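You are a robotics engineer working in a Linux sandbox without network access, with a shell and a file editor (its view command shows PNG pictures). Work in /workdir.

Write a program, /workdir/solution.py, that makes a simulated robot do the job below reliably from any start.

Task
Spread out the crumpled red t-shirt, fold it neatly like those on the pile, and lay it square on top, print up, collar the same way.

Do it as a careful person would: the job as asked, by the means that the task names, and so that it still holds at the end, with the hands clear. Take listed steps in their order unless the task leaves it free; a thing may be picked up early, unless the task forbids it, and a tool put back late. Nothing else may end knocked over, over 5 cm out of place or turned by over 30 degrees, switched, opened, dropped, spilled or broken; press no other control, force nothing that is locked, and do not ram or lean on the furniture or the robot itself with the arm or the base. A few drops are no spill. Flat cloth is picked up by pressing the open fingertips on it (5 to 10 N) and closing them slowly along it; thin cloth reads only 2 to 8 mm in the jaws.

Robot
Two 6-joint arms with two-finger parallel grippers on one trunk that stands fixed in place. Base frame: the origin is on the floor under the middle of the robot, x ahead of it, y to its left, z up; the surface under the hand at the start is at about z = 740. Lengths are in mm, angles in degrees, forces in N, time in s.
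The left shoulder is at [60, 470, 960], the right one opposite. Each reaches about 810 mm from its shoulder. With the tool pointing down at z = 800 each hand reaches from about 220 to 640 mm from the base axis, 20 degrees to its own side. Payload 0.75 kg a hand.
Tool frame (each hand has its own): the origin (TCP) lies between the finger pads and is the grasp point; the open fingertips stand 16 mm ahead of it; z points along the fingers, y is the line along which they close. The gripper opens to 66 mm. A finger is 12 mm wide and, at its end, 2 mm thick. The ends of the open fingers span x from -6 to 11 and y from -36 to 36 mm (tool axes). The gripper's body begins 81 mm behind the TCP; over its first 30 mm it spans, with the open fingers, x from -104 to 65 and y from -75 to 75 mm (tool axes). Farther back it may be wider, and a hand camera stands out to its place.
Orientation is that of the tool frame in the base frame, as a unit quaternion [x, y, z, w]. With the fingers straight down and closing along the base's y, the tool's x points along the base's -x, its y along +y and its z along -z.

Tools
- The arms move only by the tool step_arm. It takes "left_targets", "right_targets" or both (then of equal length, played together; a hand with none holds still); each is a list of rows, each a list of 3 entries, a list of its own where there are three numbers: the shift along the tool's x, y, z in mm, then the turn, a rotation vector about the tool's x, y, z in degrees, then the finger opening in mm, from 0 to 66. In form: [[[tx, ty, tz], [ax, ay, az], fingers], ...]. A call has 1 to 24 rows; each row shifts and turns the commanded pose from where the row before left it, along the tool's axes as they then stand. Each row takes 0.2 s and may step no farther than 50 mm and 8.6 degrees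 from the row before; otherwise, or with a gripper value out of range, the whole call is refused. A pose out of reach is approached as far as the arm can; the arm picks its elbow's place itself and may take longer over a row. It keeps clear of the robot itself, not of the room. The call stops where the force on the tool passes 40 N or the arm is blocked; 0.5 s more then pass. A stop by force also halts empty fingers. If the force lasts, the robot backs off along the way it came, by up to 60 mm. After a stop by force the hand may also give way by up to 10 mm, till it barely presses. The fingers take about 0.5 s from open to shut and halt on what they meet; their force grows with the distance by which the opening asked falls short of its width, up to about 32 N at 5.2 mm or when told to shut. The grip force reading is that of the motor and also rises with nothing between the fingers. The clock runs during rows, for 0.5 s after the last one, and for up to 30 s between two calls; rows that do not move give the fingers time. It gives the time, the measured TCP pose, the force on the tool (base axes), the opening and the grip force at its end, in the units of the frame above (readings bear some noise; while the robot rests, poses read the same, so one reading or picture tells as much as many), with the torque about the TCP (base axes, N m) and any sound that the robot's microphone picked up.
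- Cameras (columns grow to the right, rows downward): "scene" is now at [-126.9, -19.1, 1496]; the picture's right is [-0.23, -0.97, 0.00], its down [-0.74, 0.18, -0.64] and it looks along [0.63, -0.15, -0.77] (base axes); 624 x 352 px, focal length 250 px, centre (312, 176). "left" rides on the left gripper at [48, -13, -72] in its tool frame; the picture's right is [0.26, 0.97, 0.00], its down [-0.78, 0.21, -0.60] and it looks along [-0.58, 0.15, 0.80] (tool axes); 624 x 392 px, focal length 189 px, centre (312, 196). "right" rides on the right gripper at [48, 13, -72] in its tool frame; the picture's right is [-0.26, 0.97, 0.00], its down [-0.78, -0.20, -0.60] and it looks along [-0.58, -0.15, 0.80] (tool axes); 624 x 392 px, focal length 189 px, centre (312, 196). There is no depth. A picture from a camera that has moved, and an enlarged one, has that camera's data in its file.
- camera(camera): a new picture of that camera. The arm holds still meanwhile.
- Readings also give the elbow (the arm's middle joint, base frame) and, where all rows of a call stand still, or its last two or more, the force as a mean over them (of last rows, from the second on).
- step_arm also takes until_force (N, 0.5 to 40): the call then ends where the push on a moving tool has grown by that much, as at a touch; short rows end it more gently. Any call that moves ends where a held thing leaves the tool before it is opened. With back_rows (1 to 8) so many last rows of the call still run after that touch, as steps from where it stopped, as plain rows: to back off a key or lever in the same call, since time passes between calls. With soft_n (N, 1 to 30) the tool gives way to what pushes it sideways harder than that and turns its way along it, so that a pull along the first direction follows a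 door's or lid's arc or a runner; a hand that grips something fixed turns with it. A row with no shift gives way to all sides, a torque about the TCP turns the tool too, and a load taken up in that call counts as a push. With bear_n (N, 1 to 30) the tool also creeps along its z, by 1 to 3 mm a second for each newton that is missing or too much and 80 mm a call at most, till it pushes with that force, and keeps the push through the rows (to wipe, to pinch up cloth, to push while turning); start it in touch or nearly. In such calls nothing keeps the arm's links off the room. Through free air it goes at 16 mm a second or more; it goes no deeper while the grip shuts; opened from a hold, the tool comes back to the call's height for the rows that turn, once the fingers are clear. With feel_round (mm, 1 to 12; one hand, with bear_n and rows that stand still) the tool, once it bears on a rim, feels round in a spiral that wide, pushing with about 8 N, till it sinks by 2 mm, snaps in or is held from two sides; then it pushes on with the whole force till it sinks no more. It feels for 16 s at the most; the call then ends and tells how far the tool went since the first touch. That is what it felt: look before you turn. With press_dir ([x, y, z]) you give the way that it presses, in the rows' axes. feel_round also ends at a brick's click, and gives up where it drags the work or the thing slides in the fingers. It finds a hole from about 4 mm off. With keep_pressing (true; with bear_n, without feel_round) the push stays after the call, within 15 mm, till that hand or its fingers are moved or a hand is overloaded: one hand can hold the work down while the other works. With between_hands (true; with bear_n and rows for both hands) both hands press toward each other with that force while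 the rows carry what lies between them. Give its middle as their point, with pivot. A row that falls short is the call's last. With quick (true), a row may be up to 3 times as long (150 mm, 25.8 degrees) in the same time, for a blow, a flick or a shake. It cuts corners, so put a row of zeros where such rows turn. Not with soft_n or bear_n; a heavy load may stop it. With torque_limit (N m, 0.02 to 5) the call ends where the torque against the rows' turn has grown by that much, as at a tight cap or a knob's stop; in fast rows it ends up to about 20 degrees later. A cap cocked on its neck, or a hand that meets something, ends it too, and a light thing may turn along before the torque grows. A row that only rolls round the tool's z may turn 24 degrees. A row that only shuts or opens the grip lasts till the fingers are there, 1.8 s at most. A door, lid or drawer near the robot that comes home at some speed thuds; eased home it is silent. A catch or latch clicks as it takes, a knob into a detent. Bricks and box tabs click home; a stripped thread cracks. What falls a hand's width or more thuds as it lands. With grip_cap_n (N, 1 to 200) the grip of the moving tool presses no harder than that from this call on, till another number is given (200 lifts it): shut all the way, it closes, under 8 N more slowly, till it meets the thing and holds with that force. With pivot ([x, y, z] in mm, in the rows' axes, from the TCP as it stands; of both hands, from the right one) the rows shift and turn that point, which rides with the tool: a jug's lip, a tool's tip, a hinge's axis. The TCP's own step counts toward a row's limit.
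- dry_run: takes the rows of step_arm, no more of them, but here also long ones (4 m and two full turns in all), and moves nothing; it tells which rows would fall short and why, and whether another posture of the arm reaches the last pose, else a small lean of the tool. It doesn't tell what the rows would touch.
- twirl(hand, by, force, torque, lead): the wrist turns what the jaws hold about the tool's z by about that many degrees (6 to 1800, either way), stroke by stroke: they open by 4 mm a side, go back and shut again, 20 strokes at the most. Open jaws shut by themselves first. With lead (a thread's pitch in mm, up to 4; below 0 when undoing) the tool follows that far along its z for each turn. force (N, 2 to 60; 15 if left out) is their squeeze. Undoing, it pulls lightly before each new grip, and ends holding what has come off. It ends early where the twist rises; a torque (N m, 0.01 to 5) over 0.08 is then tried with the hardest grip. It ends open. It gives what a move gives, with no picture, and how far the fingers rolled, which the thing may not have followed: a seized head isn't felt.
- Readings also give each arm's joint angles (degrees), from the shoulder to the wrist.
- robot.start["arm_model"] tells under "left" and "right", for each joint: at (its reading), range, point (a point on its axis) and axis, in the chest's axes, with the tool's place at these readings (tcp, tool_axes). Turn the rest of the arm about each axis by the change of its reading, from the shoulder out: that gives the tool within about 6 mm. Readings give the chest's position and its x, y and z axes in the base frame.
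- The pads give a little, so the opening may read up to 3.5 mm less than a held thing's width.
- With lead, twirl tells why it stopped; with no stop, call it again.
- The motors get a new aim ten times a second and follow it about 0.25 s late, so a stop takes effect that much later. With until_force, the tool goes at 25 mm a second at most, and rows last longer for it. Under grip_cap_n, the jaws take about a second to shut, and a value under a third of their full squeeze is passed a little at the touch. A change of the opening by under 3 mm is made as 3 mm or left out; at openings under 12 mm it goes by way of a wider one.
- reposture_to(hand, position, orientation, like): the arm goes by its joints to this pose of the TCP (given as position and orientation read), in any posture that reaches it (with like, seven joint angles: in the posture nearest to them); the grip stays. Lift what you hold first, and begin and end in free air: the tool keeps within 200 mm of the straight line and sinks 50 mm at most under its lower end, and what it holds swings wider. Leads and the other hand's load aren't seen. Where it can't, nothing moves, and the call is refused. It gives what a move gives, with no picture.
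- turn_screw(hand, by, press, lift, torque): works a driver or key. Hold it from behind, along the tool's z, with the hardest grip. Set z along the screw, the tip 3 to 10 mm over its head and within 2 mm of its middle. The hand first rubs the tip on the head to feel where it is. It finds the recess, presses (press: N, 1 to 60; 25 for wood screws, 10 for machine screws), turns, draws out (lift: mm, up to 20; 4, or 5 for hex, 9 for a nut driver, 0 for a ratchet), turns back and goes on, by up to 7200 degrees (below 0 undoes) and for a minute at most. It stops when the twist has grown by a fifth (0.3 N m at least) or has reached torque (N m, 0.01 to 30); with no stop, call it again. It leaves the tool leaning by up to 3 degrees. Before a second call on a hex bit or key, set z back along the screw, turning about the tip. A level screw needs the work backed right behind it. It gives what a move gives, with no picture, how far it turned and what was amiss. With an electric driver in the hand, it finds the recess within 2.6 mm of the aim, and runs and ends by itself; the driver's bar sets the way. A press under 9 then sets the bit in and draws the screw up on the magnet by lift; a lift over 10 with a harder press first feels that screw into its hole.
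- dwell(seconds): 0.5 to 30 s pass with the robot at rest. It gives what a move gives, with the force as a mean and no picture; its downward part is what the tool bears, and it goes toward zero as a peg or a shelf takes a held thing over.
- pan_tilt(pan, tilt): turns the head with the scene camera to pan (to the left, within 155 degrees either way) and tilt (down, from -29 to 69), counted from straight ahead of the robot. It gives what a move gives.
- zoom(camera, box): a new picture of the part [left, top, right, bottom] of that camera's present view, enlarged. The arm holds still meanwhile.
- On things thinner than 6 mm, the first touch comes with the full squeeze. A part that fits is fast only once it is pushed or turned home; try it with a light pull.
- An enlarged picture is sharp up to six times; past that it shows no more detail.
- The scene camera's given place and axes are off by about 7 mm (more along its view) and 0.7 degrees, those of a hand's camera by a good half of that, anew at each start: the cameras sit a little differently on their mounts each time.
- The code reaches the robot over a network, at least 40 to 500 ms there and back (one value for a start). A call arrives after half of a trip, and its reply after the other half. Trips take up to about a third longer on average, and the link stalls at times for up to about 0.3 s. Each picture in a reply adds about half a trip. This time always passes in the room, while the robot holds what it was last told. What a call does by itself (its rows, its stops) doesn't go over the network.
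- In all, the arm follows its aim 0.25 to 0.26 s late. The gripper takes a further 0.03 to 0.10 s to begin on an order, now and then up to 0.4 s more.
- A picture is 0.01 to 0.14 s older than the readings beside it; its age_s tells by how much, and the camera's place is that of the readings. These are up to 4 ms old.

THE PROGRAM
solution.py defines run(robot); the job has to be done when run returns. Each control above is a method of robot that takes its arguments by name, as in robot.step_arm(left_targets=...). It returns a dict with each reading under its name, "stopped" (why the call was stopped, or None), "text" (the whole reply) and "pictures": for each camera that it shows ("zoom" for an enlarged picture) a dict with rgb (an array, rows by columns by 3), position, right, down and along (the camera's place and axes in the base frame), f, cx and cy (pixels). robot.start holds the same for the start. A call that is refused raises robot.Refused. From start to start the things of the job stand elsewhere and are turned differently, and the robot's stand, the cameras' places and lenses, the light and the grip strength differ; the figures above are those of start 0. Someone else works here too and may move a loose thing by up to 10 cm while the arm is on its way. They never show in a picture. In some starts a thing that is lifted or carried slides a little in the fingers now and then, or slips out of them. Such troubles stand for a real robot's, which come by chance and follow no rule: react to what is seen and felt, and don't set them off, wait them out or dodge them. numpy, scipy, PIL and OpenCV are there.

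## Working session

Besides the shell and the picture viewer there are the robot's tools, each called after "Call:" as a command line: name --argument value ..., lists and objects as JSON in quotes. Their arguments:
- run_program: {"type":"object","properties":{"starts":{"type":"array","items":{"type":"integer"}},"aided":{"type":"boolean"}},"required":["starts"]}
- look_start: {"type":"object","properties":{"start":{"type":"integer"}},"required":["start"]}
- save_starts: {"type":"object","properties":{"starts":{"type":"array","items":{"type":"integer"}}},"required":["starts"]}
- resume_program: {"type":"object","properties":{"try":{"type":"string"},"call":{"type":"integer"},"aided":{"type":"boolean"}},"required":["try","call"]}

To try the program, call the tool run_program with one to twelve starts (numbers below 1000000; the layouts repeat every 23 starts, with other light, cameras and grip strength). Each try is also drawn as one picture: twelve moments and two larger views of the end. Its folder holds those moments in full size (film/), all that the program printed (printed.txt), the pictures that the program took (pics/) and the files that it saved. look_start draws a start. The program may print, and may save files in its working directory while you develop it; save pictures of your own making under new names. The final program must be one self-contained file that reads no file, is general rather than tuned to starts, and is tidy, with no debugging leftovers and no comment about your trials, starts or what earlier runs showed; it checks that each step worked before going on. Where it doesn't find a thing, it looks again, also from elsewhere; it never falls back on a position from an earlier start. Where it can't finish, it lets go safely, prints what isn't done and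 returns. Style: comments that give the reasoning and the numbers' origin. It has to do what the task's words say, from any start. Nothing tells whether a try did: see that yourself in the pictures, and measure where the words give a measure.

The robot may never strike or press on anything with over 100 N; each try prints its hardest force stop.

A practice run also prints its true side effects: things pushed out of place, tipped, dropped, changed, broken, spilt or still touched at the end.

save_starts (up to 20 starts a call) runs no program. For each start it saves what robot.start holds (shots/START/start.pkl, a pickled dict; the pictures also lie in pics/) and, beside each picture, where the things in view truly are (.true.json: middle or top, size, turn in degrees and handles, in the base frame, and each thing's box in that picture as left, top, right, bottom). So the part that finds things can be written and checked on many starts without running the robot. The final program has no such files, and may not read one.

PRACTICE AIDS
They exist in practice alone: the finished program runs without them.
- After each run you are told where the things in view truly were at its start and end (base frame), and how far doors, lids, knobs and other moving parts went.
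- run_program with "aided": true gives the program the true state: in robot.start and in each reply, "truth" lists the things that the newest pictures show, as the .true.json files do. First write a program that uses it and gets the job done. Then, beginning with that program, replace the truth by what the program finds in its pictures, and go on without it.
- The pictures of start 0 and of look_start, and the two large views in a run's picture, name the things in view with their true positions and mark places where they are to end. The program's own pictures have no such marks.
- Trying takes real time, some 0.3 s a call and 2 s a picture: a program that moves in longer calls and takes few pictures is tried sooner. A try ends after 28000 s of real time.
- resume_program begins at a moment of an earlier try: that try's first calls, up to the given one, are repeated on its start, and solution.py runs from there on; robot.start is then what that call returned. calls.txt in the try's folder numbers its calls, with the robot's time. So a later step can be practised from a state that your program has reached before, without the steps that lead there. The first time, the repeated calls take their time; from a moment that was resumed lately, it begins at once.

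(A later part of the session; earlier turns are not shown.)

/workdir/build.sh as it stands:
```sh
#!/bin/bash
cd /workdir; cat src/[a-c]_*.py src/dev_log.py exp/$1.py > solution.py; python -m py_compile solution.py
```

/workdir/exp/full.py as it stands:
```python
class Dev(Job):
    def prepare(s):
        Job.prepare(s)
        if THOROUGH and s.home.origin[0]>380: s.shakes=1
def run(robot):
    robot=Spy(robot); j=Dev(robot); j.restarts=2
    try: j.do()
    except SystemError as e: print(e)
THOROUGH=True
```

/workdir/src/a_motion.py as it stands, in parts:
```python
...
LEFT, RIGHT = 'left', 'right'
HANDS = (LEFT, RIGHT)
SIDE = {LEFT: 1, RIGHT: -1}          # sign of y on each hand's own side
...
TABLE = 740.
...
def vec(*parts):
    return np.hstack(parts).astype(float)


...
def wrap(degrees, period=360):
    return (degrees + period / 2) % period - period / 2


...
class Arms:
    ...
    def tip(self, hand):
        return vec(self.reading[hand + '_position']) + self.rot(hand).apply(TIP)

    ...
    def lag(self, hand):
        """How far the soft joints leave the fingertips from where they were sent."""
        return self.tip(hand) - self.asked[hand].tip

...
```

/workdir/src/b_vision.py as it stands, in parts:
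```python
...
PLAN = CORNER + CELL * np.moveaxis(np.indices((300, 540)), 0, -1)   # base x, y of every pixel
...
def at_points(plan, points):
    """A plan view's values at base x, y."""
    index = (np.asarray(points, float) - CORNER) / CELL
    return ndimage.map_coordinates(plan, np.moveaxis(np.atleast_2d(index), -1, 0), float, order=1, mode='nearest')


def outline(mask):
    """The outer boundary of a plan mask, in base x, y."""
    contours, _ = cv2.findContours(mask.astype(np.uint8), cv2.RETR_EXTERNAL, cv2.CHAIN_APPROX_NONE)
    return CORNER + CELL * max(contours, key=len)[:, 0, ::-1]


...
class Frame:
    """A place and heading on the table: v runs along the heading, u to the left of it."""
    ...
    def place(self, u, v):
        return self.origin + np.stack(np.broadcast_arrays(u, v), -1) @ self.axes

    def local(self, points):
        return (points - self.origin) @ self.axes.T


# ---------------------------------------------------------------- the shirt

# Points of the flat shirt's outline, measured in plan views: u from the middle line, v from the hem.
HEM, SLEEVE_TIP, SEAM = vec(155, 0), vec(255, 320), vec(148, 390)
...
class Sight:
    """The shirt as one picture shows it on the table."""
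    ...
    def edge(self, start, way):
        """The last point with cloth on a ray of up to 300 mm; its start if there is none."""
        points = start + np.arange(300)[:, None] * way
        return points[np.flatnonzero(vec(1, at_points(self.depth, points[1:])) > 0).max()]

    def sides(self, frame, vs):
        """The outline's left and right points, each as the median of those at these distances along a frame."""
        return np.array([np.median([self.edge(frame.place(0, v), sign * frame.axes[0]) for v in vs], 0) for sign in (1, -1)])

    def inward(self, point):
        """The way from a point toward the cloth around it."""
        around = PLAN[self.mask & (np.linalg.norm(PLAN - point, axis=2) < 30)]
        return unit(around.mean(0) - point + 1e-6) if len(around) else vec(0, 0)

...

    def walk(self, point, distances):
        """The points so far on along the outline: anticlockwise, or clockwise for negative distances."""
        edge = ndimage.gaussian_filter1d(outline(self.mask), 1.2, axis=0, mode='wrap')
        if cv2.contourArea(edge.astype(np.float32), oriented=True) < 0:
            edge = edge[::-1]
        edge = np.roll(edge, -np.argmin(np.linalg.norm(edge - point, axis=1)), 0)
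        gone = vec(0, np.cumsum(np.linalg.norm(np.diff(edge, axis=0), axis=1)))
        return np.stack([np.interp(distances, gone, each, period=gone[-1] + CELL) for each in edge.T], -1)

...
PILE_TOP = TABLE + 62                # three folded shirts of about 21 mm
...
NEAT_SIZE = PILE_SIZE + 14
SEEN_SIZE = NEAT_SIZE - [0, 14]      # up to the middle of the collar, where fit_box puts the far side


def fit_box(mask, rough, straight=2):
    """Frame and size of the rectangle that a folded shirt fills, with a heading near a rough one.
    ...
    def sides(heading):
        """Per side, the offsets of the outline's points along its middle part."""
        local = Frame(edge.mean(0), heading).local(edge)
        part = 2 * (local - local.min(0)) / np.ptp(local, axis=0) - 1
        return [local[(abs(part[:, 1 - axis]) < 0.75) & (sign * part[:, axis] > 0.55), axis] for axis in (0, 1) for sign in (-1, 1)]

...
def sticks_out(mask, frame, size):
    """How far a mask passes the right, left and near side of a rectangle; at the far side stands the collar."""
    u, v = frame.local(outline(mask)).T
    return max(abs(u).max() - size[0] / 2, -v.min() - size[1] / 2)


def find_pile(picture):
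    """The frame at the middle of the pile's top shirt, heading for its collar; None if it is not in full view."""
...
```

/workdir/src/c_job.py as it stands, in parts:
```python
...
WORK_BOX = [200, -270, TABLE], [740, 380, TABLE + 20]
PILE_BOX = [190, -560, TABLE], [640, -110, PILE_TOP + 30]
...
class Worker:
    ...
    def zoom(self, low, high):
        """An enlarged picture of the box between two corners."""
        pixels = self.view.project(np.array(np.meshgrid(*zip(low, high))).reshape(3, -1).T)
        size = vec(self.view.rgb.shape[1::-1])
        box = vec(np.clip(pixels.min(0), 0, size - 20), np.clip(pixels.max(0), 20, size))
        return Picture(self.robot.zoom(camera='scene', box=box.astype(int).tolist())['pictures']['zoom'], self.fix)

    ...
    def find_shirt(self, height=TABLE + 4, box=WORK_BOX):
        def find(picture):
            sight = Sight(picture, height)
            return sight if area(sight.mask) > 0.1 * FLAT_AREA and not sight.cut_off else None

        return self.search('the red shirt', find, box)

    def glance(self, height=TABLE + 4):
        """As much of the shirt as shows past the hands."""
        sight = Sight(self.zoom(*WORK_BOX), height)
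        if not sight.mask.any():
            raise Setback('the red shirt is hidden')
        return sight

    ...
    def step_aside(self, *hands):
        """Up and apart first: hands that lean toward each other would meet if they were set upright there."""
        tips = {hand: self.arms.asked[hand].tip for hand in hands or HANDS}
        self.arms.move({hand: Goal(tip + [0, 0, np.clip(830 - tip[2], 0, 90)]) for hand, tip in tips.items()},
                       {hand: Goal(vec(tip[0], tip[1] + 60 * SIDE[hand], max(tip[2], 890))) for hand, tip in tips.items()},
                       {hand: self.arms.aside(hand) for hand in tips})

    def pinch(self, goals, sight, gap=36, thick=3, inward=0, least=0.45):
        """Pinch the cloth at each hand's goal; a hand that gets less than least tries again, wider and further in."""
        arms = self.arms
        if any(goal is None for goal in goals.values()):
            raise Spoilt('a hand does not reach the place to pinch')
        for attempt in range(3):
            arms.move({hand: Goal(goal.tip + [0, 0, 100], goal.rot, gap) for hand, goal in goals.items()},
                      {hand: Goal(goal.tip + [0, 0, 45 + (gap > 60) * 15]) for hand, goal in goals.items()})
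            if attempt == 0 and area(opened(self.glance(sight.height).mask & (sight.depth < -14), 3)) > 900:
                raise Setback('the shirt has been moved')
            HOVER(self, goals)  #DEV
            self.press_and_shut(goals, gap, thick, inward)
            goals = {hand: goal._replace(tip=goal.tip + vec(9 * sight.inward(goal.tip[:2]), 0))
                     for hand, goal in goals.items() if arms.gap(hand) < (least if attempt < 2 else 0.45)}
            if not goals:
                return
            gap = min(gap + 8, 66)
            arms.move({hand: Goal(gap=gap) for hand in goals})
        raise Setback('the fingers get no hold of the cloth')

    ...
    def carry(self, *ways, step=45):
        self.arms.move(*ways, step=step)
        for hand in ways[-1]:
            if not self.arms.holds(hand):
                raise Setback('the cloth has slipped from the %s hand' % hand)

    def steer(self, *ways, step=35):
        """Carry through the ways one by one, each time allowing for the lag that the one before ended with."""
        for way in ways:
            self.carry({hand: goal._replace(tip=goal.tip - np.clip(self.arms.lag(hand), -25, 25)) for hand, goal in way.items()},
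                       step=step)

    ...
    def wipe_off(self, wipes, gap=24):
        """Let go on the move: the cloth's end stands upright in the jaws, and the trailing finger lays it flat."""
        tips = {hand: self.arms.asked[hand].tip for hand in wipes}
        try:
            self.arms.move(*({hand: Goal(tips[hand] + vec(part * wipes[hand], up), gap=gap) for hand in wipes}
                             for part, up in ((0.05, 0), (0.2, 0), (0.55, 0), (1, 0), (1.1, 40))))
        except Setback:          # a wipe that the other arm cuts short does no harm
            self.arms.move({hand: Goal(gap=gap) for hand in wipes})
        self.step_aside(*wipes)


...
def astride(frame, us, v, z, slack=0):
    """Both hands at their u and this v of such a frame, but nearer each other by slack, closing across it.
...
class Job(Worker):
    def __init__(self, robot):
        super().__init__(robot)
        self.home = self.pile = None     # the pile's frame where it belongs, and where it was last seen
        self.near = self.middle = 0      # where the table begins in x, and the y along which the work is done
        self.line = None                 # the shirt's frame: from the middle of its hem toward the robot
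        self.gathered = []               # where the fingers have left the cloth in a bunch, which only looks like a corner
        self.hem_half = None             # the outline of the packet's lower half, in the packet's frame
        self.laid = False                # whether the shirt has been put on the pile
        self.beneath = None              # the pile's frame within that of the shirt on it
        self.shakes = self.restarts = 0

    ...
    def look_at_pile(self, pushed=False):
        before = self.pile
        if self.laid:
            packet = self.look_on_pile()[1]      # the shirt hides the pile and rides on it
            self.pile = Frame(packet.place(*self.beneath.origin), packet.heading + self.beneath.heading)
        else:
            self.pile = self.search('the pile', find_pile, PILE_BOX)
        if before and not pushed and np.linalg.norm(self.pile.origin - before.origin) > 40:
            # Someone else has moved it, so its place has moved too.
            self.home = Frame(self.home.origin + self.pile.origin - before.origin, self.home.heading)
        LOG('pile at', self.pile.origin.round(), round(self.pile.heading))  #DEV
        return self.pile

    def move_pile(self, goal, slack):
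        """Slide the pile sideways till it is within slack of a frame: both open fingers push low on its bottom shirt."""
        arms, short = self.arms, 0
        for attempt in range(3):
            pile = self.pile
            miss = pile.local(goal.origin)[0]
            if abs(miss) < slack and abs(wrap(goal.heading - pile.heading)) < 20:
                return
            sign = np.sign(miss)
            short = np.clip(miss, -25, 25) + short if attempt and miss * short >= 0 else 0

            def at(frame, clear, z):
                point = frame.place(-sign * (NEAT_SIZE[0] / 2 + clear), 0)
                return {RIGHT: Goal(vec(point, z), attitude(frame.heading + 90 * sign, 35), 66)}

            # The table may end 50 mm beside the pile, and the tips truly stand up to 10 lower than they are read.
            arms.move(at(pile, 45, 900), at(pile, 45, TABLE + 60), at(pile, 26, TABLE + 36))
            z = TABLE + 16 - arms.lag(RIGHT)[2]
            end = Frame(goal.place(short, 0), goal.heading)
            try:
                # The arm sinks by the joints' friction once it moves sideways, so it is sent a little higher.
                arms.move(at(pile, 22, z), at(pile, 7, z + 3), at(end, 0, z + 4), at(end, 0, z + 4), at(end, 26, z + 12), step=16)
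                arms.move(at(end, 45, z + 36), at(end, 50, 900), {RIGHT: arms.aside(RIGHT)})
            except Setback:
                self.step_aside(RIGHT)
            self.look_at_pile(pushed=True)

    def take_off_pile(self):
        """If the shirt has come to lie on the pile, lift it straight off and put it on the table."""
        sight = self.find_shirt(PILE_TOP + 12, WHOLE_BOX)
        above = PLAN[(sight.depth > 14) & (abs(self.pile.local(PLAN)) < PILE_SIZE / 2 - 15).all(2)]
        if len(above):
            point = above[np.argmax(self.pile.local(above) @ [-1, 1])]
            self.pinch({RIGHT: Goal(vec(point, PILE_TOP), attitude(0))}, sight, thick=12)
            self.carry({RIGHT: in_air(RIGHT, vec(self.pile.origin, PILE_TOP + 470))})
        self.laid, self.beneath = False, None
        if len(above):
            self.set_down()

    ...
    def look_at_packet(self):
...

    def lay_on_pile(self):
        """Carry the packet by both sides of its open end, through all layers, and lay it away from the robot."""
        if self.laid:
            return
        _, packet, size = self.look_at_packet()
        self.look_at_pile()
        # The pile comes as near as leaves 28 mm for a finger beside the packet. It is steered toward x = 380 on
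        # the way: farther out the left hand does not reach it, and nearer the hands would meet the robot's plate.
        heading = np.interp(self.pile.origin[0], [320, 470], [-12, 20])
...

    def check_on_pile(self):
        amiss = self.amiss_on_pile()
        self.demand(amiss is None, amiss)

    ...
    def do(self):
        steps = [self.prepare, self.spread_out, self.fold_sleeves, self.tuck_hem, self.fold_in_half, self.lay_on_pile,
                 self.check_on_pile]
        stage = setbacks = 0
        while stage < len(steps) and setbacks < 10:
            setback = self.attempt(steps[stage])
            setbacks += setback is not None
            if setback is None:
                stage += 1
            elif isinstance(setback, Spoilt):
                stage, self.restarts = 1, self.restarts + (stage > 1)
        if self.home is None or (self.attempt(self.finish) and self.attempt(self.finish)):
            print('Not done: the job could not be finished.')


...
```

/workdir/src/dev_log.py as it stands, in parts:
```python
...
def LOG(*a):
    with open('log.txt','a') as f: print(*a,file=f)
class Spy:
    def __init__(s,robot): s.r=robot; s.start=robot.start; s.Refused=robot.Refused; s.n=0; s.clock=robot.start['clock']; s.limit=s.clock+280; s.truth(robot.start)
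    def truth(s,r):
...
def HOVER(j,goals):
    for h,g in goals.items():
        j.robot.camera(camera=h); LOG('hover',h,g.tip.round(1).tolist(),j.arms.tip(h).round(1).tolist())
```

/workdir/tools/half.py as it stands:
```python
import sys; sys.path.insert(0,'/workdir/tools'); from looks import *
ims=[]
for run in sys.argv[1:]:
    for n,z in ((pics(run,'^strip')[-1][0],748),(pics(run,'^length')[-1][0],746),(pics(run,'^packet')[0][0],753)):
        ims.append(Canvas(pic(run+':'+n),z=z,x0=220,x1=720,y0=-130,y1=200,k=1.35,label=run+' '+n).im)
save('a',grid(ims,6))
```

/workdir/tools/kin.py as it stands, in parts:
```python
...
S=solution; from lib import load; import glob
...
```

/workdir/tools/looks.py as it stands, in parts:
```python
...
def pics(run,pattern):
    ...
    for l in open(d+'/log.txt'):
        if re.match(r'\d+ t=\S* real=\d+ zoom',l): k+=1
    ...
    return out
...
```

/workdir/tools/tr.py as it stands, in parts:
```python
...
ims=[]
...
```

View /workdir/view/a.png

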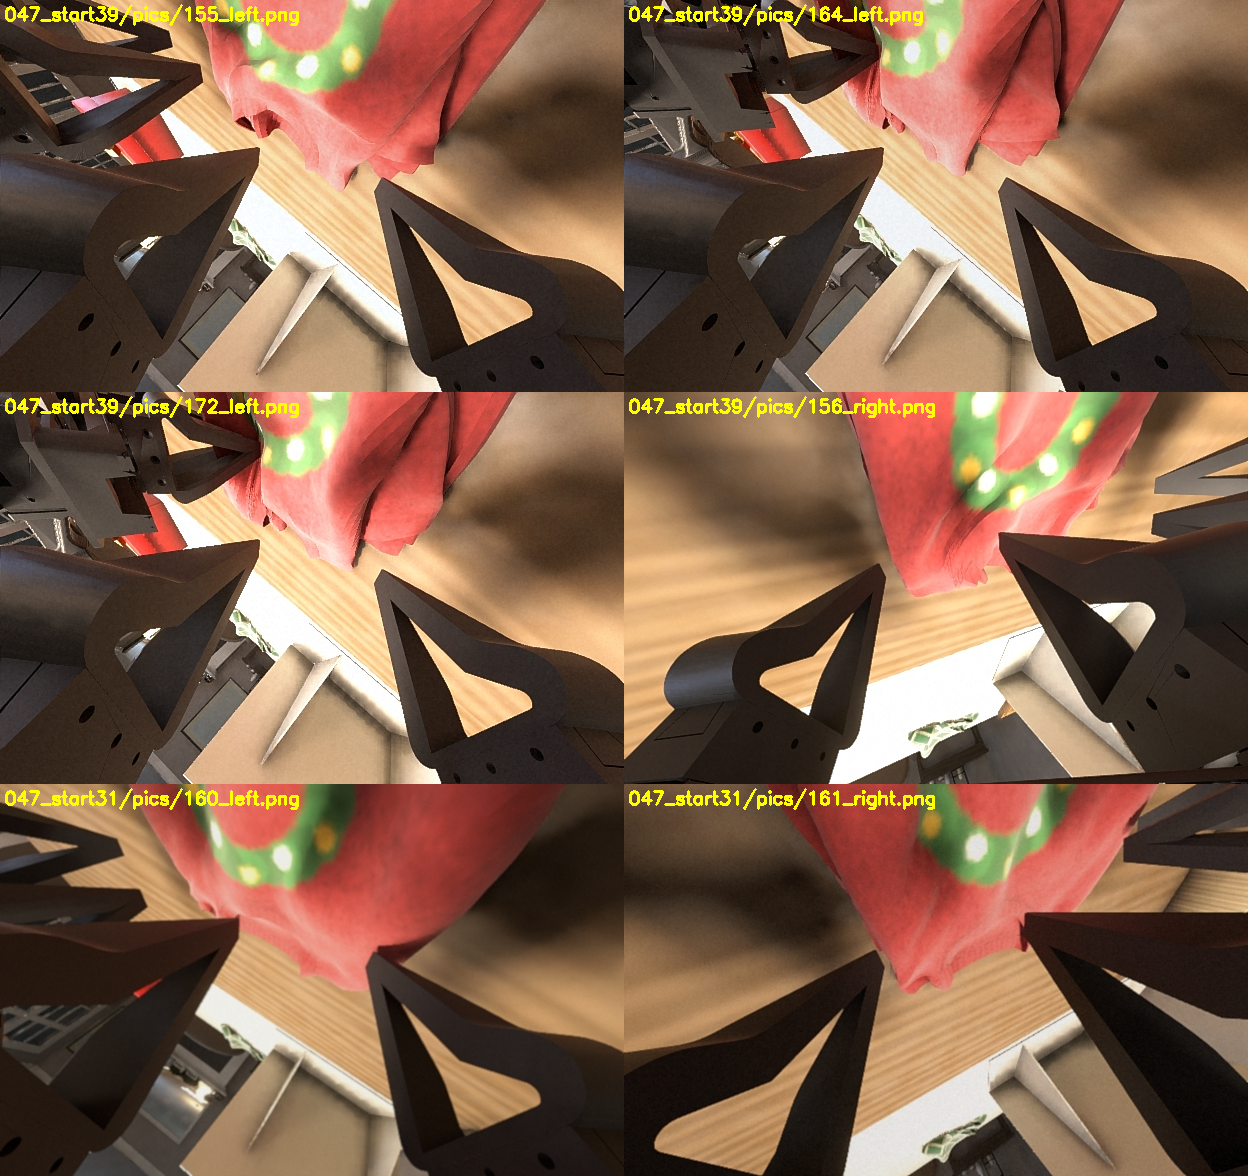

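```bash
cd /workdir && cp src/c_job.py exp/c_job_047.py
python - <<'E'
import re
p='src/b_vision.py'; s=open(p).read()
s=s.replace('''        around = PLAN[self.mask & (np.linalg.norm(PLAN - point, axis=2) < 30)]
''','''        around = PLAN[self.mask & (np.linalg.norm(PLAN - point, axis=2) < 30 + max(at_points(self.depth, point)[0], 0))]
''')
s=s.replace('''    def walk(self, point, distances):''','''    def locate(self, shape, rough):
        """The frame near a rough one in which a piece of outline fits best; points over 8 mm off count as hidden."""
        shifts = np.mgrid[-45:46:3, -45:46:3].reshape(2, -1).T
        fits = []
        for turn in np.arange(-21, 21.1, 1.5):
            points = Frame(rough.origin, rough.heading + turn).place(*shape.T)
            misfit = np.minimum(abs(at_points(self.depth, points + shifts[:, None])), 8).mean(1)
            fits.append((misfit.min(), Frame(rough.origin + shifts[misfit.argmin()], rough.heading + turn)))
        LOG('misfit', round(min(each[0] for each in fits), 1))  #DEV
        return min(fits, key=lambda each: each[0])[1]

    def walk(self, point, distances):''')
s=s.replace('''        return (points - self.origin) @ self.axes.T
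''','''        return (points - self.origin) @ self.axes.T

    def carried(self, before, after):
        """This frame as it would stand if it rode on another one that moves."""
        return Frame(after.place(*before.local(self.origin)), self.heading + after.heading - before.heading)
''')
open(p,'w').write(s)

p='src/c_job.py'; s=open(p).read()
s=s.replace("            HOVER(self, goals)  #DEV\n","")
s=s.replace('''    def glance(self, height=TABLE + 4):
        """As much of the shirt as shows past the hands."""
        sight = Sight(self.zoom(*WORK_BOX), height)''','''    def glance(self, height=TABLE + 4, box=WORK_BOX):
        """As much of the shirt as shows past the hands."""
        sight = Sight(self.zoom(*box), height)''')
a=s.index("    def lay_on_pile(self):"); b=s.index("    def check_on_pile(self):")
s=s[:a]+'''    def fetch_pile(self):
        """Slide the pile as near to the packet as leaves 28 mm for a finger between them."""
        _, packet, size = self.look_at_packet()
        self.look_at_pile()
        # It is steered toward x = 380 on the way: farther out the left hand does not reach it, and nearer the hands
        # would meet the robot's plate.
        heading = np.interp(self.pile.origin[0], [320, 470], [-12, 20])
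        y = min(packet.origin[1] - size[0] / 2 - 28 - Frame([0, 0], abs(heading) + 3).place(*NEAT_SIZE / 2)[1], -215)
        x = self.pile.origin[0] - (y - self.pile.origin[1]) * np.tan(np.radians(heading))
        self.move_pile(Frame([x, y], heading), 16)

    def lay_on_pile(self):
        """Carry the packet by both sides of its open end, through all layers, and lay it away from the robot."""
        if self.laid:
            return
        sight, packet, size = self.look_at_packet()
        # The hem lies hidden under the shoulders. The pinches stay 32 short of it and 27 inside the narrower half,
        # so that the outer fingers come down just beside that half's edge. The top half shows alone beyond the hem.
        u, v = self.hem_half.T
        grip = np.clip(min(v[abs(u - each) < 10].max(initial=0) for each in (-45, 45)) - 32, 0, size[1] / 2 - 45)
        tops = packet.local(sight.sides(packet, size[1] / 2 - vec(25, 30, 35)))[:, 0] * [1, -1] + 4
        us = {hand: SIDE[hand] * max((SIDE[hand] * u)[(abs(v - grip) < 6) & (SIDE[hand] * u > 0)].min(initial=top) - 27, 40)
              for hand, top in zip(HANDS, tops)}
        tail = size[1] / 2 + grip
        shape = packet.local(outline(sight.mask))[::2]
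        LOG('tail', tail, 'grip', packet.place(0, grip), us, 'tops', tops)  #DEV
        # The top half alone, bunched in the jaws, reads up to 4.5 mm.
        self.pinch(astride(packet, us, grip, TABLE), sight, 66, thick=14, inward=6, least=4.8)
        us = {hand: packet.local(self.arms.tip(hand)[:2])[0] for hand in HANDS}
        clear = PILE_TOP + tail + 40
        self.carry(*(astride(packet, us, grip - back, z, 8) for back, z in ((10, TABLE + 70), (60, TABLE + 150), (90, clear))), step=30)
        aim = pile = self.pile = find_pile(self.zoom(*PILE_BOX)) or self.pile
        LOG('pile at', self.pile.origin.round(), round(self.pile.heading))  #DEV
        path = (0.97, clear), (0.92, PILE_TOP + tail), (0.45, PILE_TOP + 0.7 * tail), (0.06, PILE_TOP + 50), (0, PILE_TOP + 18)
        # The tail does not lie out fully, so the packet comes out 8 shorter.
        wanted = Frame(pile.place(0, 4), pile.heading)
        # Over so short a span, a few mm of error in the hands turn the packet by several degrees. So its tail is
        # looked at before the hands let go, and if it is off, it is lifted and laid again with a corrected aim.
        for trial in range(3):
            ways = [astride(aim, us, grip - 3 - back * tail, z, 6 * back) for back, z in path]
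            self.steer(*ways, step=30)
            lies = self.glance(PILE_TOP + 12, PILE_BOX).locate(shape[shape[:, 1] < grip - 45], pile)
            miss = abs(wanted.local(lies.place(*CORNERS.T)) - CORNERS).max()
            LOG('trial', trial, pile.local(lies.origin).round(), round(wrap(lies.heading - pile.heading), 1), 'miss', miss, 'at', [vec(pile.local(self.arms.tip(h)[:2]), self.arms.tip(h)[2] - PILE_TOP).round() for h in HANDS], 'grip', grip)  #DEV
            if miss < 11 + 4 * trial or trial == 2:
                break
            self.carry(*ways[-2::-1], step=30)
            aim = aim.carried(lies, wanted)
        self.laid = True
        self.wipe_off({hand: 40 * SIDE[hand] * pile.axes[0] for hand in HANDS}, 38)

    def look_on_pile(self):
        sight = self.find_shirt(PILE_TOP + 12, PILE_BOX)
        return sight, *fit_box(sight.mask, self.pile.heading, 3)

    def amiss_on_pile(self):
        """What is wrong with the shirt on the pile by the task's measures, if anything."""
        sight, packet, size = self.look_on_pile()
        self.riding = self.riding or packet
        u, v = self.pile.local(outline(sight.mask)).T
        far = self.pile.local(packet.place(0, size[1] / 2))[1]
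        edges = vec(u.max(), -u.min(), far, -v.min()) - np.repeat(SEEN_SIZE / 2, 2)
        LOG('on pile', self.pile.local(packet.origin).round(), round(wrap(packet.heading - self.pile.heading), 1), size.round(), 'out', sticks_out(sight.mask, packet, size), 'edges', edges.round())  #DEV
        if abs(edges).max() > 25 or abs(wrap(packet.heading - self.pile.heading)) > 10:
            return 'the shirt does not lie square on the pile'
        if abs(size - SEEN_SIZE).max() > 25 or sticks_out(sight.mask, packet, size) > 15:
            return 'the shirt on the pile is not folded neatly'
        return None

'''+s[b:]
s=s.replace('''            packet = self.look_on_pile()[1]      # the shirt hides the pile and rides on it
            self.pile = Frame(packet.place(*self.beneath.origin), packet.heading + self.beneath.heading)
''','''            packet = self.look_on_pile()[1]      # the shirt hides the pile and rides on it
            self.pile, self.riding = self.pile.carried(self.riding, packet), packet
''')
s=s.replace("        self.beneath = None              # the pile's frame within that of the shirt on it\n","        self.riding = None               # its frame there, as last seen\n")
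s=s.replace("self.laid, self.beneath = False, None","self.laid, self.riding = False, None")
s=s.replace('''self.fold_in_half, self.lay_on_pile,
                 self.check_on_pile]''','''self.fold_in_half, self.fetch_pile,
                 self.lay_on_pile, self.check_on_pile]''')
s=s.replace("arms, short = self.arms, 0\n","arms, short, height = self.arms, 0, TABLE + 16\n")
s=s.replace("z = TABLE + 16 - arms.lag(RIGHT)[2]","z = height - arms.lag(RIGHT)[2]")
s=s.replace('''            except Setback:
                self.step_aside(RIGHT)
            self.look_at_pile(pushed=True)''','''            except Setback:
                height += 4
                self.step_aside(RIGHT)
            self.look_at_pile(pushed=True)''')
open(p,'w').write(s)
p='src/b_vision.py'; s=open(p).read()
s=s.replace('''where fit_box puts the far side
''','''where fit_box puts the far side
CORNERS = NEAT_SIZE / 2 * [[1, 1], [1, -1], [-1, -1], [-1, 1]]
''')
open(p,'w').write(s)
E
cat exp/e36.py; cat tools/kin.py | head -60; sed -n 120,132p runs/047_start31/calls.txt
```

```text
def drape(self, at, drop, way, end):
    self.carry(at(450, drop + 60), *(at(end - way * back, up) for back, up in ((drop + 8, drop + 32), (drop - 42, drop - 33), (60, 50), (20, 20), (0, 10))))
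def flip_by_hem(self):
    sight=self.find_shirt(); corners=self.hem_corners(sight)
    hem = Frame((corners[LEFT] + corners[RIGHT]) / 2, bearing(corners[LEFT] - corners[RIGHT]) - 90)
    points = {hand: corners[hand] - [13 * SIDE[hand], 14] @ hem.axes for hand in HANDS}
    self.pinch({hand: on_table(hand, points[hand], hem.heading - 25 * SIDE[hand]) for hand in HANDS}, sight, 30)
    def at(x, height):
        return {hand: in_air(hand, [x, self.middle + SIDE[hand] * 132, TABLE + height], -25 * SIDE[hand]) for hand in HANDS}
    self.arms.move({hand: Goal(vec(points[hand] - [40, 0], TABLE + 110)) for hand in HANDS})
    drape(self,at,418,-1,max(255,self.near-5)+20)
    self.wipe_off({hand: vec(-18, 10 * SIDE[hand]) for hand in HANDS})
def fold_under(self, hand, top=86, low=84):
    sight=self.find_shirt(); line=self.line; sign=SIDE[hand]; other=OTHER[hand]
    strip(sight,line)
    far=line.local(sight.edge(line.place(sign*top,300),line.axes[1]))[1]-14
    far=next(v for v in far-np.arange(0,90,3) if on_table(hand,line.place(sign*top,v)))
    near=line.local(sight.edge(line.place(sign*low,100),-line.axes[1]))[1]+12
    near=next(v for v in near+np.arange(0,90,3) if line.place(sign*low,v)[0]>max(258,self.near+10))
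    points={hand:line.place(sign*top,far),other:line.place(sign*low,near)}
    LOG('under',hand,far,near,points)
    self.pinch({h:on_table(h,points[h],line.heading) for h in HANDS},sight,36)
    out=sign*line.axes[0]
    def at(back,up): return {h:Goal(vec(points[h]-back*out,TABLE+up),self.arms.asked[h].rot) for h in HANDS}
    way=[at(*a) for a in ((25,50),(150,172),(62,62),(32,22),(16,9))]
    self.carry(*way[:2]); SNAP(self,*WORK_BOX)
    self.carry(*way[2:],step=35); SNAP(self,*WORK_BOX)
    self.wipe_off({h:25*out for h in HANDS})
def half_under(self):
    sight=self.find_shirt(TABLE+8)
    top, low = (sight.sides(self.line, vs).mean(0) for vs in ((300, 330, 360), (60, 100, 140)))
    line=self.line = Frame(sight.edge(low, unit(low - top)), bearing(top - low)); strip(sight,line)
    length=np.mean([line.local(sight.edge(line.place(u,300),line.axes[1]))[1] for u in (-72,72)])
    v=length-222
    sides=sight.sides(line,(v-15,v,v+15)); span=np.linalg.norm(sides[0]-sides[1])-32
    here=Frame(sides.mean(0),line.heading); LOG('half',length,v,span,here.origin,here.heading)
    self.pinch({h:on_table(h,here.place(SIDE[h]*span/2,0),line.heading-100*SIDE[h],22) for h in HANDS},sight,40)
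    self.carry(facing(here,span-8,25,TABLE+50,95),facing(here,span-12,v-20,TABLE+v+5,85)); SNAP(self,*WORK_BOX)
    self.steer(*(facing(here,span-4,b,TABLE+up,yaw) for b,up,yaw in ((v-70,v-55,90),(62,62,95),(32,26,100),(16,14,100)))); SNAP(self,*WORK_BOX)
    self.wipe_off({h:-28*here.axes[1] for h in HANDS})
    self.length=length; self.line=Frame(line.origin,line.heading+180)
def run(robot):
    robot=Spy(robot); j=restore(robot,'032_start7'); j.restarts=2
    robot.step_arm(grip_cap_n=200,left_targets=[[[0,0,0],[0,0,0],40]],right_targets=[[[0,0,0],[0,0,0],40]]); j.make_room()
    flip_by_hem(j)
    j.lies_flat(j.find_shirt(),Frame([268,j.middle],0))
    fold_under(j,RIGHT); fold_under(j,LEFT); half_under(j); j.look_at_packet()
import sys; sys.argv=['x','0']; sys.path.insert(0,'/workdir/tools')
exec(open('/workdir/tools/fake.py').read().replace("solution.run(Fake(int(sys.argv[1])))",""))
S=solution; from lib import load; import glob
def P(a): return load(glob.glob('/workdir/runs/'+a.replace(':','*/pics/')+'*.png')[0])
class F(Fake):
    def zoom(s,**k):
        who=[]; fr=sys._getframe(1)
        while fr: who.append(fr.f_code.co_name); fr=fr.f_back
        return {'pictures':{'zoom':s.pile if 'look_at_pile' in who or who[3]=='lay_on_pile' or who[2]=='lay_on_pile' else s.pic}}
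    def step_arm(s,**k):
        r=Fake.step_arm(s,**k)
        for h in S.HANDS: r[h+'_contact_force']=[0,0,10 if r[h+'_position'][2]<775 else 0]; r[h+'_grip_force']=30*(r[h+'_finger_gap']<3)
        return r
f=F(0); f.pic=P('038_start4:046'); f.pile=P('031:112'); j=S.Job(S.Spy(f)); j.near=236; j.middle=10; j.restarts=2; j.turn_head(); j.step_aside(); j.home=j.look_at_pile()
g=j.find_shirt(); m=g.find_seams(); print(m,j.lies_flat(g,False))
j.shake_out(g,"left",np.array([400.,100]),False); j.lay_by_shoulders(g,m); f.pic=P('031:059'); j.fold_sleeves(); f.pic=P('038_start4:095'); j.tuck_hem(); f.pic=P('031:090'); j.look_at_packet=lambda o=j.look_at_packet:(setattr(f,"pic",P("031:113")),o())[1]; j.fold_in_half(); j.lay_on_pile()
f.pic=f.pile=P('031:135'); j.finish()
print(open('log.txt').read())
120 197.8 s step_arm
121 201.6 s step_arm
122 201.9 s zoom
123 202.4 s zoom
124 202.9 s zoom
125 207.3 s step_arm
126 211.0 s step_arm
127 215.6 s step_arm
128 215.9 s zoom
129 216.4 s zoom
130 220.2 s step_arm
131 220.6 s zoom
132 221.1 s camera
```

```bash
cd /workdir && cat > /tmp/loc.py <<'E'
import sys; sys.path.insert(0,'/workdir/tools'); from looks import *
S.LOG=print
for run,pile,grip in (('047_start31',S.Frame([394,-219],13),33),('047_start39',S.Frame([313,-260],2),33)):
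    g=S.Sight(pic(run+':'+pics(run,'^packet')[-1][0]),753); packet,size=S.fit_box(g.mask,0,3)
    print('tops',packet.local(g.sides(packet,size[1]/2-S.vec(25,30,35)))[:,0])
    shape=packet.local(S.outline(g.mask))[::2]
    o=S.Sight(pic(run+':'+pics(run,'^on pile')[-1][0]),814)
    t=time.time(); lies=o.locate(shape[shape[:,1]<grip-45],pile); print(time.time()-t,pile.local(lies.origin),lies.heading-pile.heading, abs(pile.local(lies.place(*S.CORNERS.T))-S.CORNERS).max())
    u,v=pile.local(S.outline(o.mask)).T; print(u.max(),u.min(),v.max(),v.min())
E
python /tmp/loc.py; ./build.sh full; cd /tmp && rm -f log.txt && python /workdir/tools/kin.py 2>&1 | grep -v "zoom\|widths" | tail -45 | cut -c1-200
```

```text
tops [  96.46929457 -103.48022077]
misfit 1.6
0.06677651405334473 [2.24825703 3.59796336] 10.5 24.696635935381252
108.45334058080022 -115.34598985747755 132.13773903739948 -111.90217224336797
tops [ 67.         -97.38034312]
misfit 4.6
0.07317423820495605 [-23.56658589 -12.83027785] 10.5 46.01496479208547
97.76580356435888 -125.8629555529967 117.46172955376736 -124.53044857166383
demand the packet is not neat True
tail 156.65388420045275 grip [618.89082999  46.60415455] {'left': np.float64(49.5563949875298), 'right': np.float64(-51.909886234342636)} tops [76.55639499 84.        ]
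109 t=171.5 real=0 step_arm pinch<lay_on_pile | l [613, 96, 800] F[0, 0, 0] gap 66.0/0 w[0, 94, 52] | r [625, -5, 800] F[0, 0, 0] gap 66.0/0 w[0, 90, 52]
111 t=172.6 real=0 step_arm press_and_shut<pinch | l [613, 96, 765] F[0, 0, 0] gap 66.0/0 w[0, 94, 52] | r [625, -5, 760] F[0, 0, 10] gap 66.0/0 w[0, 90, 52]
112 t=173.5 real=0 step_arm press_and_shut<pinch | l [613, 96, 753] F[0, 0, 10] gap 66.0/0 w[0, 94, 52] | r [625, -5, 760] F[0, 0, 10] gap 66.0/0 w[0, 90, 52]
113 t=174.8 real=0 step_arm press_and_shut<pinch | l [613, 90, 736] F[0, 0, 10] gap 2.3/30 w[0, 94, 52] | r [615, -7, 747] F[0, 0, 10] gap 2.3/30 w[0, 90, 52]
114 t=175.7 real=0 step_arm pinch<lay_on_pile | l [613, 90, 736] F[0, 0, 10] gap 66.0/0 w[0, 94, 52] | r [615, -7, 747] F[0, 0, 10] gap 66.0/0 w[0, 90, 52]
115 t=177.2 real=0 step_arm pinch<lay_on_pile | l [612, 87, 800] F[0, 0, 0] gap 66.0/0 w[0, 94, 52] | r [619, 2, 800] F[0, 0, 0] gap 66.0/0 w[0, 90, 52]
116 t=178.3 real=0 step_arm press_and_shut<pinch | l [612, 87, 765] F[0, 0, 0] gap 66.0/0 w[0, 94, 52] | r [619, 2, 760] F[0, 0, 10] gap 66.0/0 w[0, 90, 52]
117 t=179.2 real=0 step_arm press_and_shut<pinch | l [612, 87, 753] F[0, 0, 10] gap 66.0/0 w[0, 94, 52] | r [619, 2, 760] F[0, 0, 10] gap 66.0/0 w[0, 90, 52]
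118 t=180.5 real=0 step_arm press_and_shut<pinch | l [612, 81, 736] F[0, 0, 10] gap 2.3/30 w[0, 94, 52] | r [610, 0, 747] F[0, 0, 10] gap 2.3/30 w[0, 90, 52]
119 t=181.4 real=0 step_arm pinch<lay_on_pile | l [612, 81, 736] F[0, 0, 10] gap 66.0/0 w[0, 94, 52] | r [610, 0, 747] F[0, 0, 10] gap 66.0/0 w[0, 90, 52]
120 t=182.9 real=0 step_arm pinch<lay_on_pile | l [609, 79, 800] F[0, 0, 0] gap 66.0/0 w[0, 94, 52] | r [613, 9, 800] F[0, 0, 0] gap 66.0/0 w[0, 90, 52]
121 t=184.0 real=0 step_arm press_and_shut<pinch | l [609, 79, 765] F[0, 0, 0] gap 66.0/0 w[0, 94, 52] | r [613, 9, 760] F[0, 0, 10] gap 66.0/0 w[0, 90, 52]
122 t=184.9 real=0 step_arm press_and_shut<pinch | l [609, 79, 753] F[0, 0, 10] gap 66.0/0 w[0, 94, 52] | r [613, 9, 760] F[0, 0, 10] gap 66.0/0 w[0, 90, 52]
123 t=186.2 real=0 step_arm press_and_shut<pinch | l [609, 73, 736] F[0, 0, 10] gap 2.3/30 w[0, 94, 52] | r [604, 7, 747] F[0, 0, 10] gap 2.3/30 w[0, 90, 52]
124 t=189.1 real=0 step_arm carry<lay_on_pile | l [527, 60, 999] F[0, 0, 0] gap 2.3/30 w[0, 94, 52] | r [533, 3, 999] F[0, 0, 0] gap 2.3/30 w[0, 90, 52]
pile at [ 349. -222.] 12
126 t=192.6 real=0 step_arm carry<steer | l [239, -220, 999] F[0, 0, 0] gap 2.3/30 w[0, 94, 52] | r [251, -278, 999] F[0, 0, 0] gap 2.3/30 w[0, 90, 52]
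127 t=193.7 real=0 step_arm carry<steer | l [247, -218, 959] F[0, 0, 0] gap 2.3/30 w[0, 94, 52] | r [259, -276, 959] F[0, 0, 0] gap 2.3/30 w[0, 90, 52]
128 t=195.0 real=0 step_arm carry<steer | l [319, -202, 912] F[0, 0, 0] gap 2.3/30 w[0, 94, 52] | r [331, -262, 912] F[0, 0, 0] gap 2.3/30 w[0, 90, 52]
129 t=196.3 real=0 step_arm carry<steer | l [378, -188, 852] F[0, 0, 0] gap 2.3/30 w[0, 94, 52] | r [391, -251, 852] F[0, 0, 0] gap 2.3/30 w[0, 90, 52]
130 t=197.4 real=0 step_arm carry<steer | l [387, -186, 820] F[0, 0, 0] gap 2.3/30 w[0, 94, 52] | r [401, -249, 820] F[0, 0, 0] gap 2.3/30 w[0, 90, 52]
misfit 8.0
trial 0 [-35. -53.] -21.0 miss 98.72820739744019 at [array([27., 44., 18.]), array([-38.,  44.,  18.])] grip 47.449751301121466
132 t=200.1 real=0 step_arm carry<lay_on_pile | l [239, -220, 999] F[0, 0, 0] gap 2.3/30 w[0, 94, 52] | r [251, -278, 999] F[0, 0, 0] gap 2.3/30 w[0, 90, 52]
133 t=201.4 real=0 step_arm carry<steer | l [276, -200, 999] F[0, 0, 0] gap 2.3/30 w[0, 94, 52] | r [308, -250, 999] F[0, 0, 0] gap 2.3/30 w[0, 90, 52]
134 t=202.5 real=0 step_arm carry<steer | l [282, -196, 959] F[0, 0, 0] gap 2.3/30 w[0, 94, 52] | r [314, -246, 959] F[0, 0, 0] gap 2.3/30 w[0, 90, 52]
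135 t=203.8 real=0 step_arm carry<steer | l [343, -155, 912] F[0, 0, 0] gap 2.3/30 w[0, 94, 52] | r [377, -207, 912] F[0, 0, 0] gap 2.3/30 w[0, 90, 52]
136 t=205.1 real=0 step_arm carry<steer | l [394, -121, 852] F[0, 0, 0] gap 2.3/30 w[0, 94, 52] | r [429, -175, 852] F[0, 0, 0] gap 2.3/30 w[0, 90, 52]
137 t=206.2 real=0 step_arm carry<steer | l [402, -116, 820] F[0, 0, 0] gap 2.3/30 w[0, 94, 52] | r [437, -170, 820] F[0, 0, 0] gap 2.3/30 w[0, 90, 52]
misfit 8.0
trial 1 [-35. -53.] -21.0 miss 98.72820739744019 at [array([93., 73., 18.]), array([32., 96., 18.])] grip 47.449751301121466
139 t=208.9 real=0 step_arm carry<lay_on_pile | l [276, -200, 999] F[0, 0, 0] gap 2.3/30 w[0, 94, 52] | r [308, -250, 999] F[0, 0, 0] gap 2.3/30 w[0, 90, 52]
140 t=210.2 real=0 step_arm carry<steer | l [303, -169, 999] F[0, 0, 0] gap 2.3/30 w[0, 94, 52] | r [350, -204, 999] F[0, 0, 0] gap 2.3/30 w[0, 90, 52]
141 t=211.3 real=0 step_arm carry<steer | l [307, -163, 959] F[0, 0, 0] gap 2.3/30 w[0, 94, 52] | r [355, -198, 959] F[0, 0, 0] gap 2.3/30 w[0, 90, 52]
142 t=212.6 real=0 step_arm carry<steer | l [350, -103, 912] F[0, 0, 0] gap 2.3/30 w[0, 94, 52] | r [400, -139, 912] F[0, 0, 0] gap 2.3/30 w[0, 90, 52]
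143 t=213.9 real=0 step_arm carry<steer | l [385, -53, 852] F[0, 0, 0] gap 2.3/30 w[0, 94, 52] | r [437, -91, 852] F[0, 0, 0] gap 2.3/30 w[0, 90, 52]
144 t=215.0 real=0 step_arm carry<steer | l [390, -45, 820] F[0, 0, 0] gap 2.3/30 w[0, 94, 52] | r [442, -83, 820] F[0, 0, 0] gap 2.3/30 w[0, 90, 52]
misfit 8.0
trial 2 [-35. -53.] -21.0 miss 98.72820739744019 at [array([164.,  76.,  18.]), array([116., 119.,  18.])] grip 47.449751301121466
146 t=216.7 real=0 step_arm wipe_off<lay_on_pile | l [381, -2, 860] F[0, 0, 0] gap 38.0/0 w[0, 94, 52] | r [451, -126, 860] F[0, 0, 0] gap 38.0/0 w[0, 90, 52]
147 t=220.0 real=0 step_arm step_aside<wipe_off | l [300, 470, 980] F[0, 0, 0] gap 40.0/0 w[0, 94, 52] | r [300, -470, 980] F[0, 0, 0] gap 40.0/0 w[0, 90, 52]
on pile [ 4. 15.] 4.5 [193. 208.] out 4.75538724655928 edges [ 11.   4.  11. -13.]
```

```bash
cd /workdir && python - <<'E'
p='src/b_vision.py'; s=open(p).read()
s=s.replace('''        """The frame near a rough one in which a piece of outline fits best; points over 8 mm off count as hidden."""''',
'''        """The frame near a rough one in which a piece of outline fits best, or None; points over 8 mm off count as hidden."""''')
s=s.replace('''        LOG('misfit', round(min(each[0] for each in fits), 1))  #DEV
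        return min(fits, key=lambda each: each[0])[1]
''','''        misfit, frame = min(fits, key=lambda each: each[0])
        LOG('misfit', round(misfit, 1))  #DEV
        return frame if misfit < 6 else None
''')
open(p,'w').write(s)
p='src/c_job.py'; s=open(p).read()
s=s.replace(".locate(shape[shape[:, 1] < grip - 45], pile)",".locate(shape[shape[:, 1] < grip - 45], pile) or wanted")
s=s.replace("(least if attempt < 2 else 0.45)","(0.45 if attempt else least)")
s=s.replace("min(initial=top) - 27, 40)","min(initial=top) - 27, 46)")
open(p,'w').write(s)
E
sed -i 's/THOROUGH=True/THOROUGH=False/' exp/full.py; sed -i 's/s.clock+280/s.clock+320/' src/dev_log.py; ./build.sh full
```

```text
(no output)
```

Call:
run_program --starts '[43,44]' --aided true

```text
start 43: the program ran to its end; ended at 245 s after 141 calls; force stops 1, the hardest at 40 N; side effects: none; picture: runs/048_start43/film.png
truly, at the start (base frame, mm): small red t-shirt middle [487.0, 174.0, 753.0], its own corners (two of the hem, then the upper outer ends) [[558.0, 296.0, 757.0], [411.0, 184.0, 741.0], [666.0, 167.0, 744.0], [507.0, 130.0, 756.0]], the middle of its top edge [508.0, 141.0, 750.0], 34% lying open; folded green t-shirt middle [470.0, -281.0, 792.0], turned -90.0 degrees; folded cream t-shirt middle [478.0, -275.0, 771.0], turned -89.0 degrees; folded green t-shirt middle [470.0, -283.0, 750.0], turned -91.0 degrees
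truly, at the end (base frame, mm): small red t-shirt middle [466.0, -270.0, 816.0], its own corners (two of the hem, then the upper outer ends) [[542.0, -225.0, 818.0], [537.0, -354.0, 818.0], [474.0, -261.0, 807.0], [476.0, -290.0, 812.0]], the middle of its top edge [578.0, -266.0, 804.0], 27% lying open; folded green t-shirt middle [472.0, -276.0, 792.0], turned -88.0 degrees; folded cream t-shirt middle [478.0, -273.0, 771.0], turned -88.0 degrees; folded green t-shirt middle [467.0, -262.0, 750.0], turned -84.0 degrees
lay_on_pile: a move ended early: stopped in row 3 (right hand): the force on the tool passed its limit at 40 N (the readings are from after the stop); the commanded pose is now the measured one
Not done: the shirt does not lie square on the pile.

start 44: the program ran to its end; ended at 322 s after 183 calls; force stops 0; side effects: none; picture: runs/048_start44/film.png
truly, at the start (base frame, mm): small red t-shirt middle [321.0, -49.0, 753.0], its own corners (two of the hem, then the upper outer ends) [[361.0, 87.0, 757.0], [245.0, -58.0, 741.0], [497.0, -13.0, 744.0], [351.0, -87.0, 756.0]], the middle of its top edge [350.0, -75.0, 750.0], 34% lying open; folded green t-shirt middle [370.0, -381.0, 792.0], turned -90.0 degrees; folded cream t-shirt middle [378.0, -375.0, 771.0], turned -89.0 degrees; folded green t-shirt middle [370.0, -383.0, 750.0], turned -91.0 degrees
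truly, at the end (base frame, mm): small red t-shirt middle [436.0, 30.0, 750.0], its own corners (two of the hem, then the upper outer ends) [[656.0, 102.0, 758.0], [631.0, -4.0, 762.0], [335.0, 64.0, 768.0], [369.0, -9.0, 747.0]], the middle of its top edge [245.0, 35.0, 742.0], 48% lying open; folded green t-shirt middle [370.0, -381.0, 792.0], turned -90.0 degrees; folded cream t-shirt middle [378.0, -375.0, 771.0], turned -89.0 degrees; folded green t-shirt middle [370.0, -383.0, 750.0], turned -91.0 degrees; low laundry basket middle [640.0, 470.0, 777.0], turned -87.0 degrees
spread_out: the shirt has been moved
dev time limit
```

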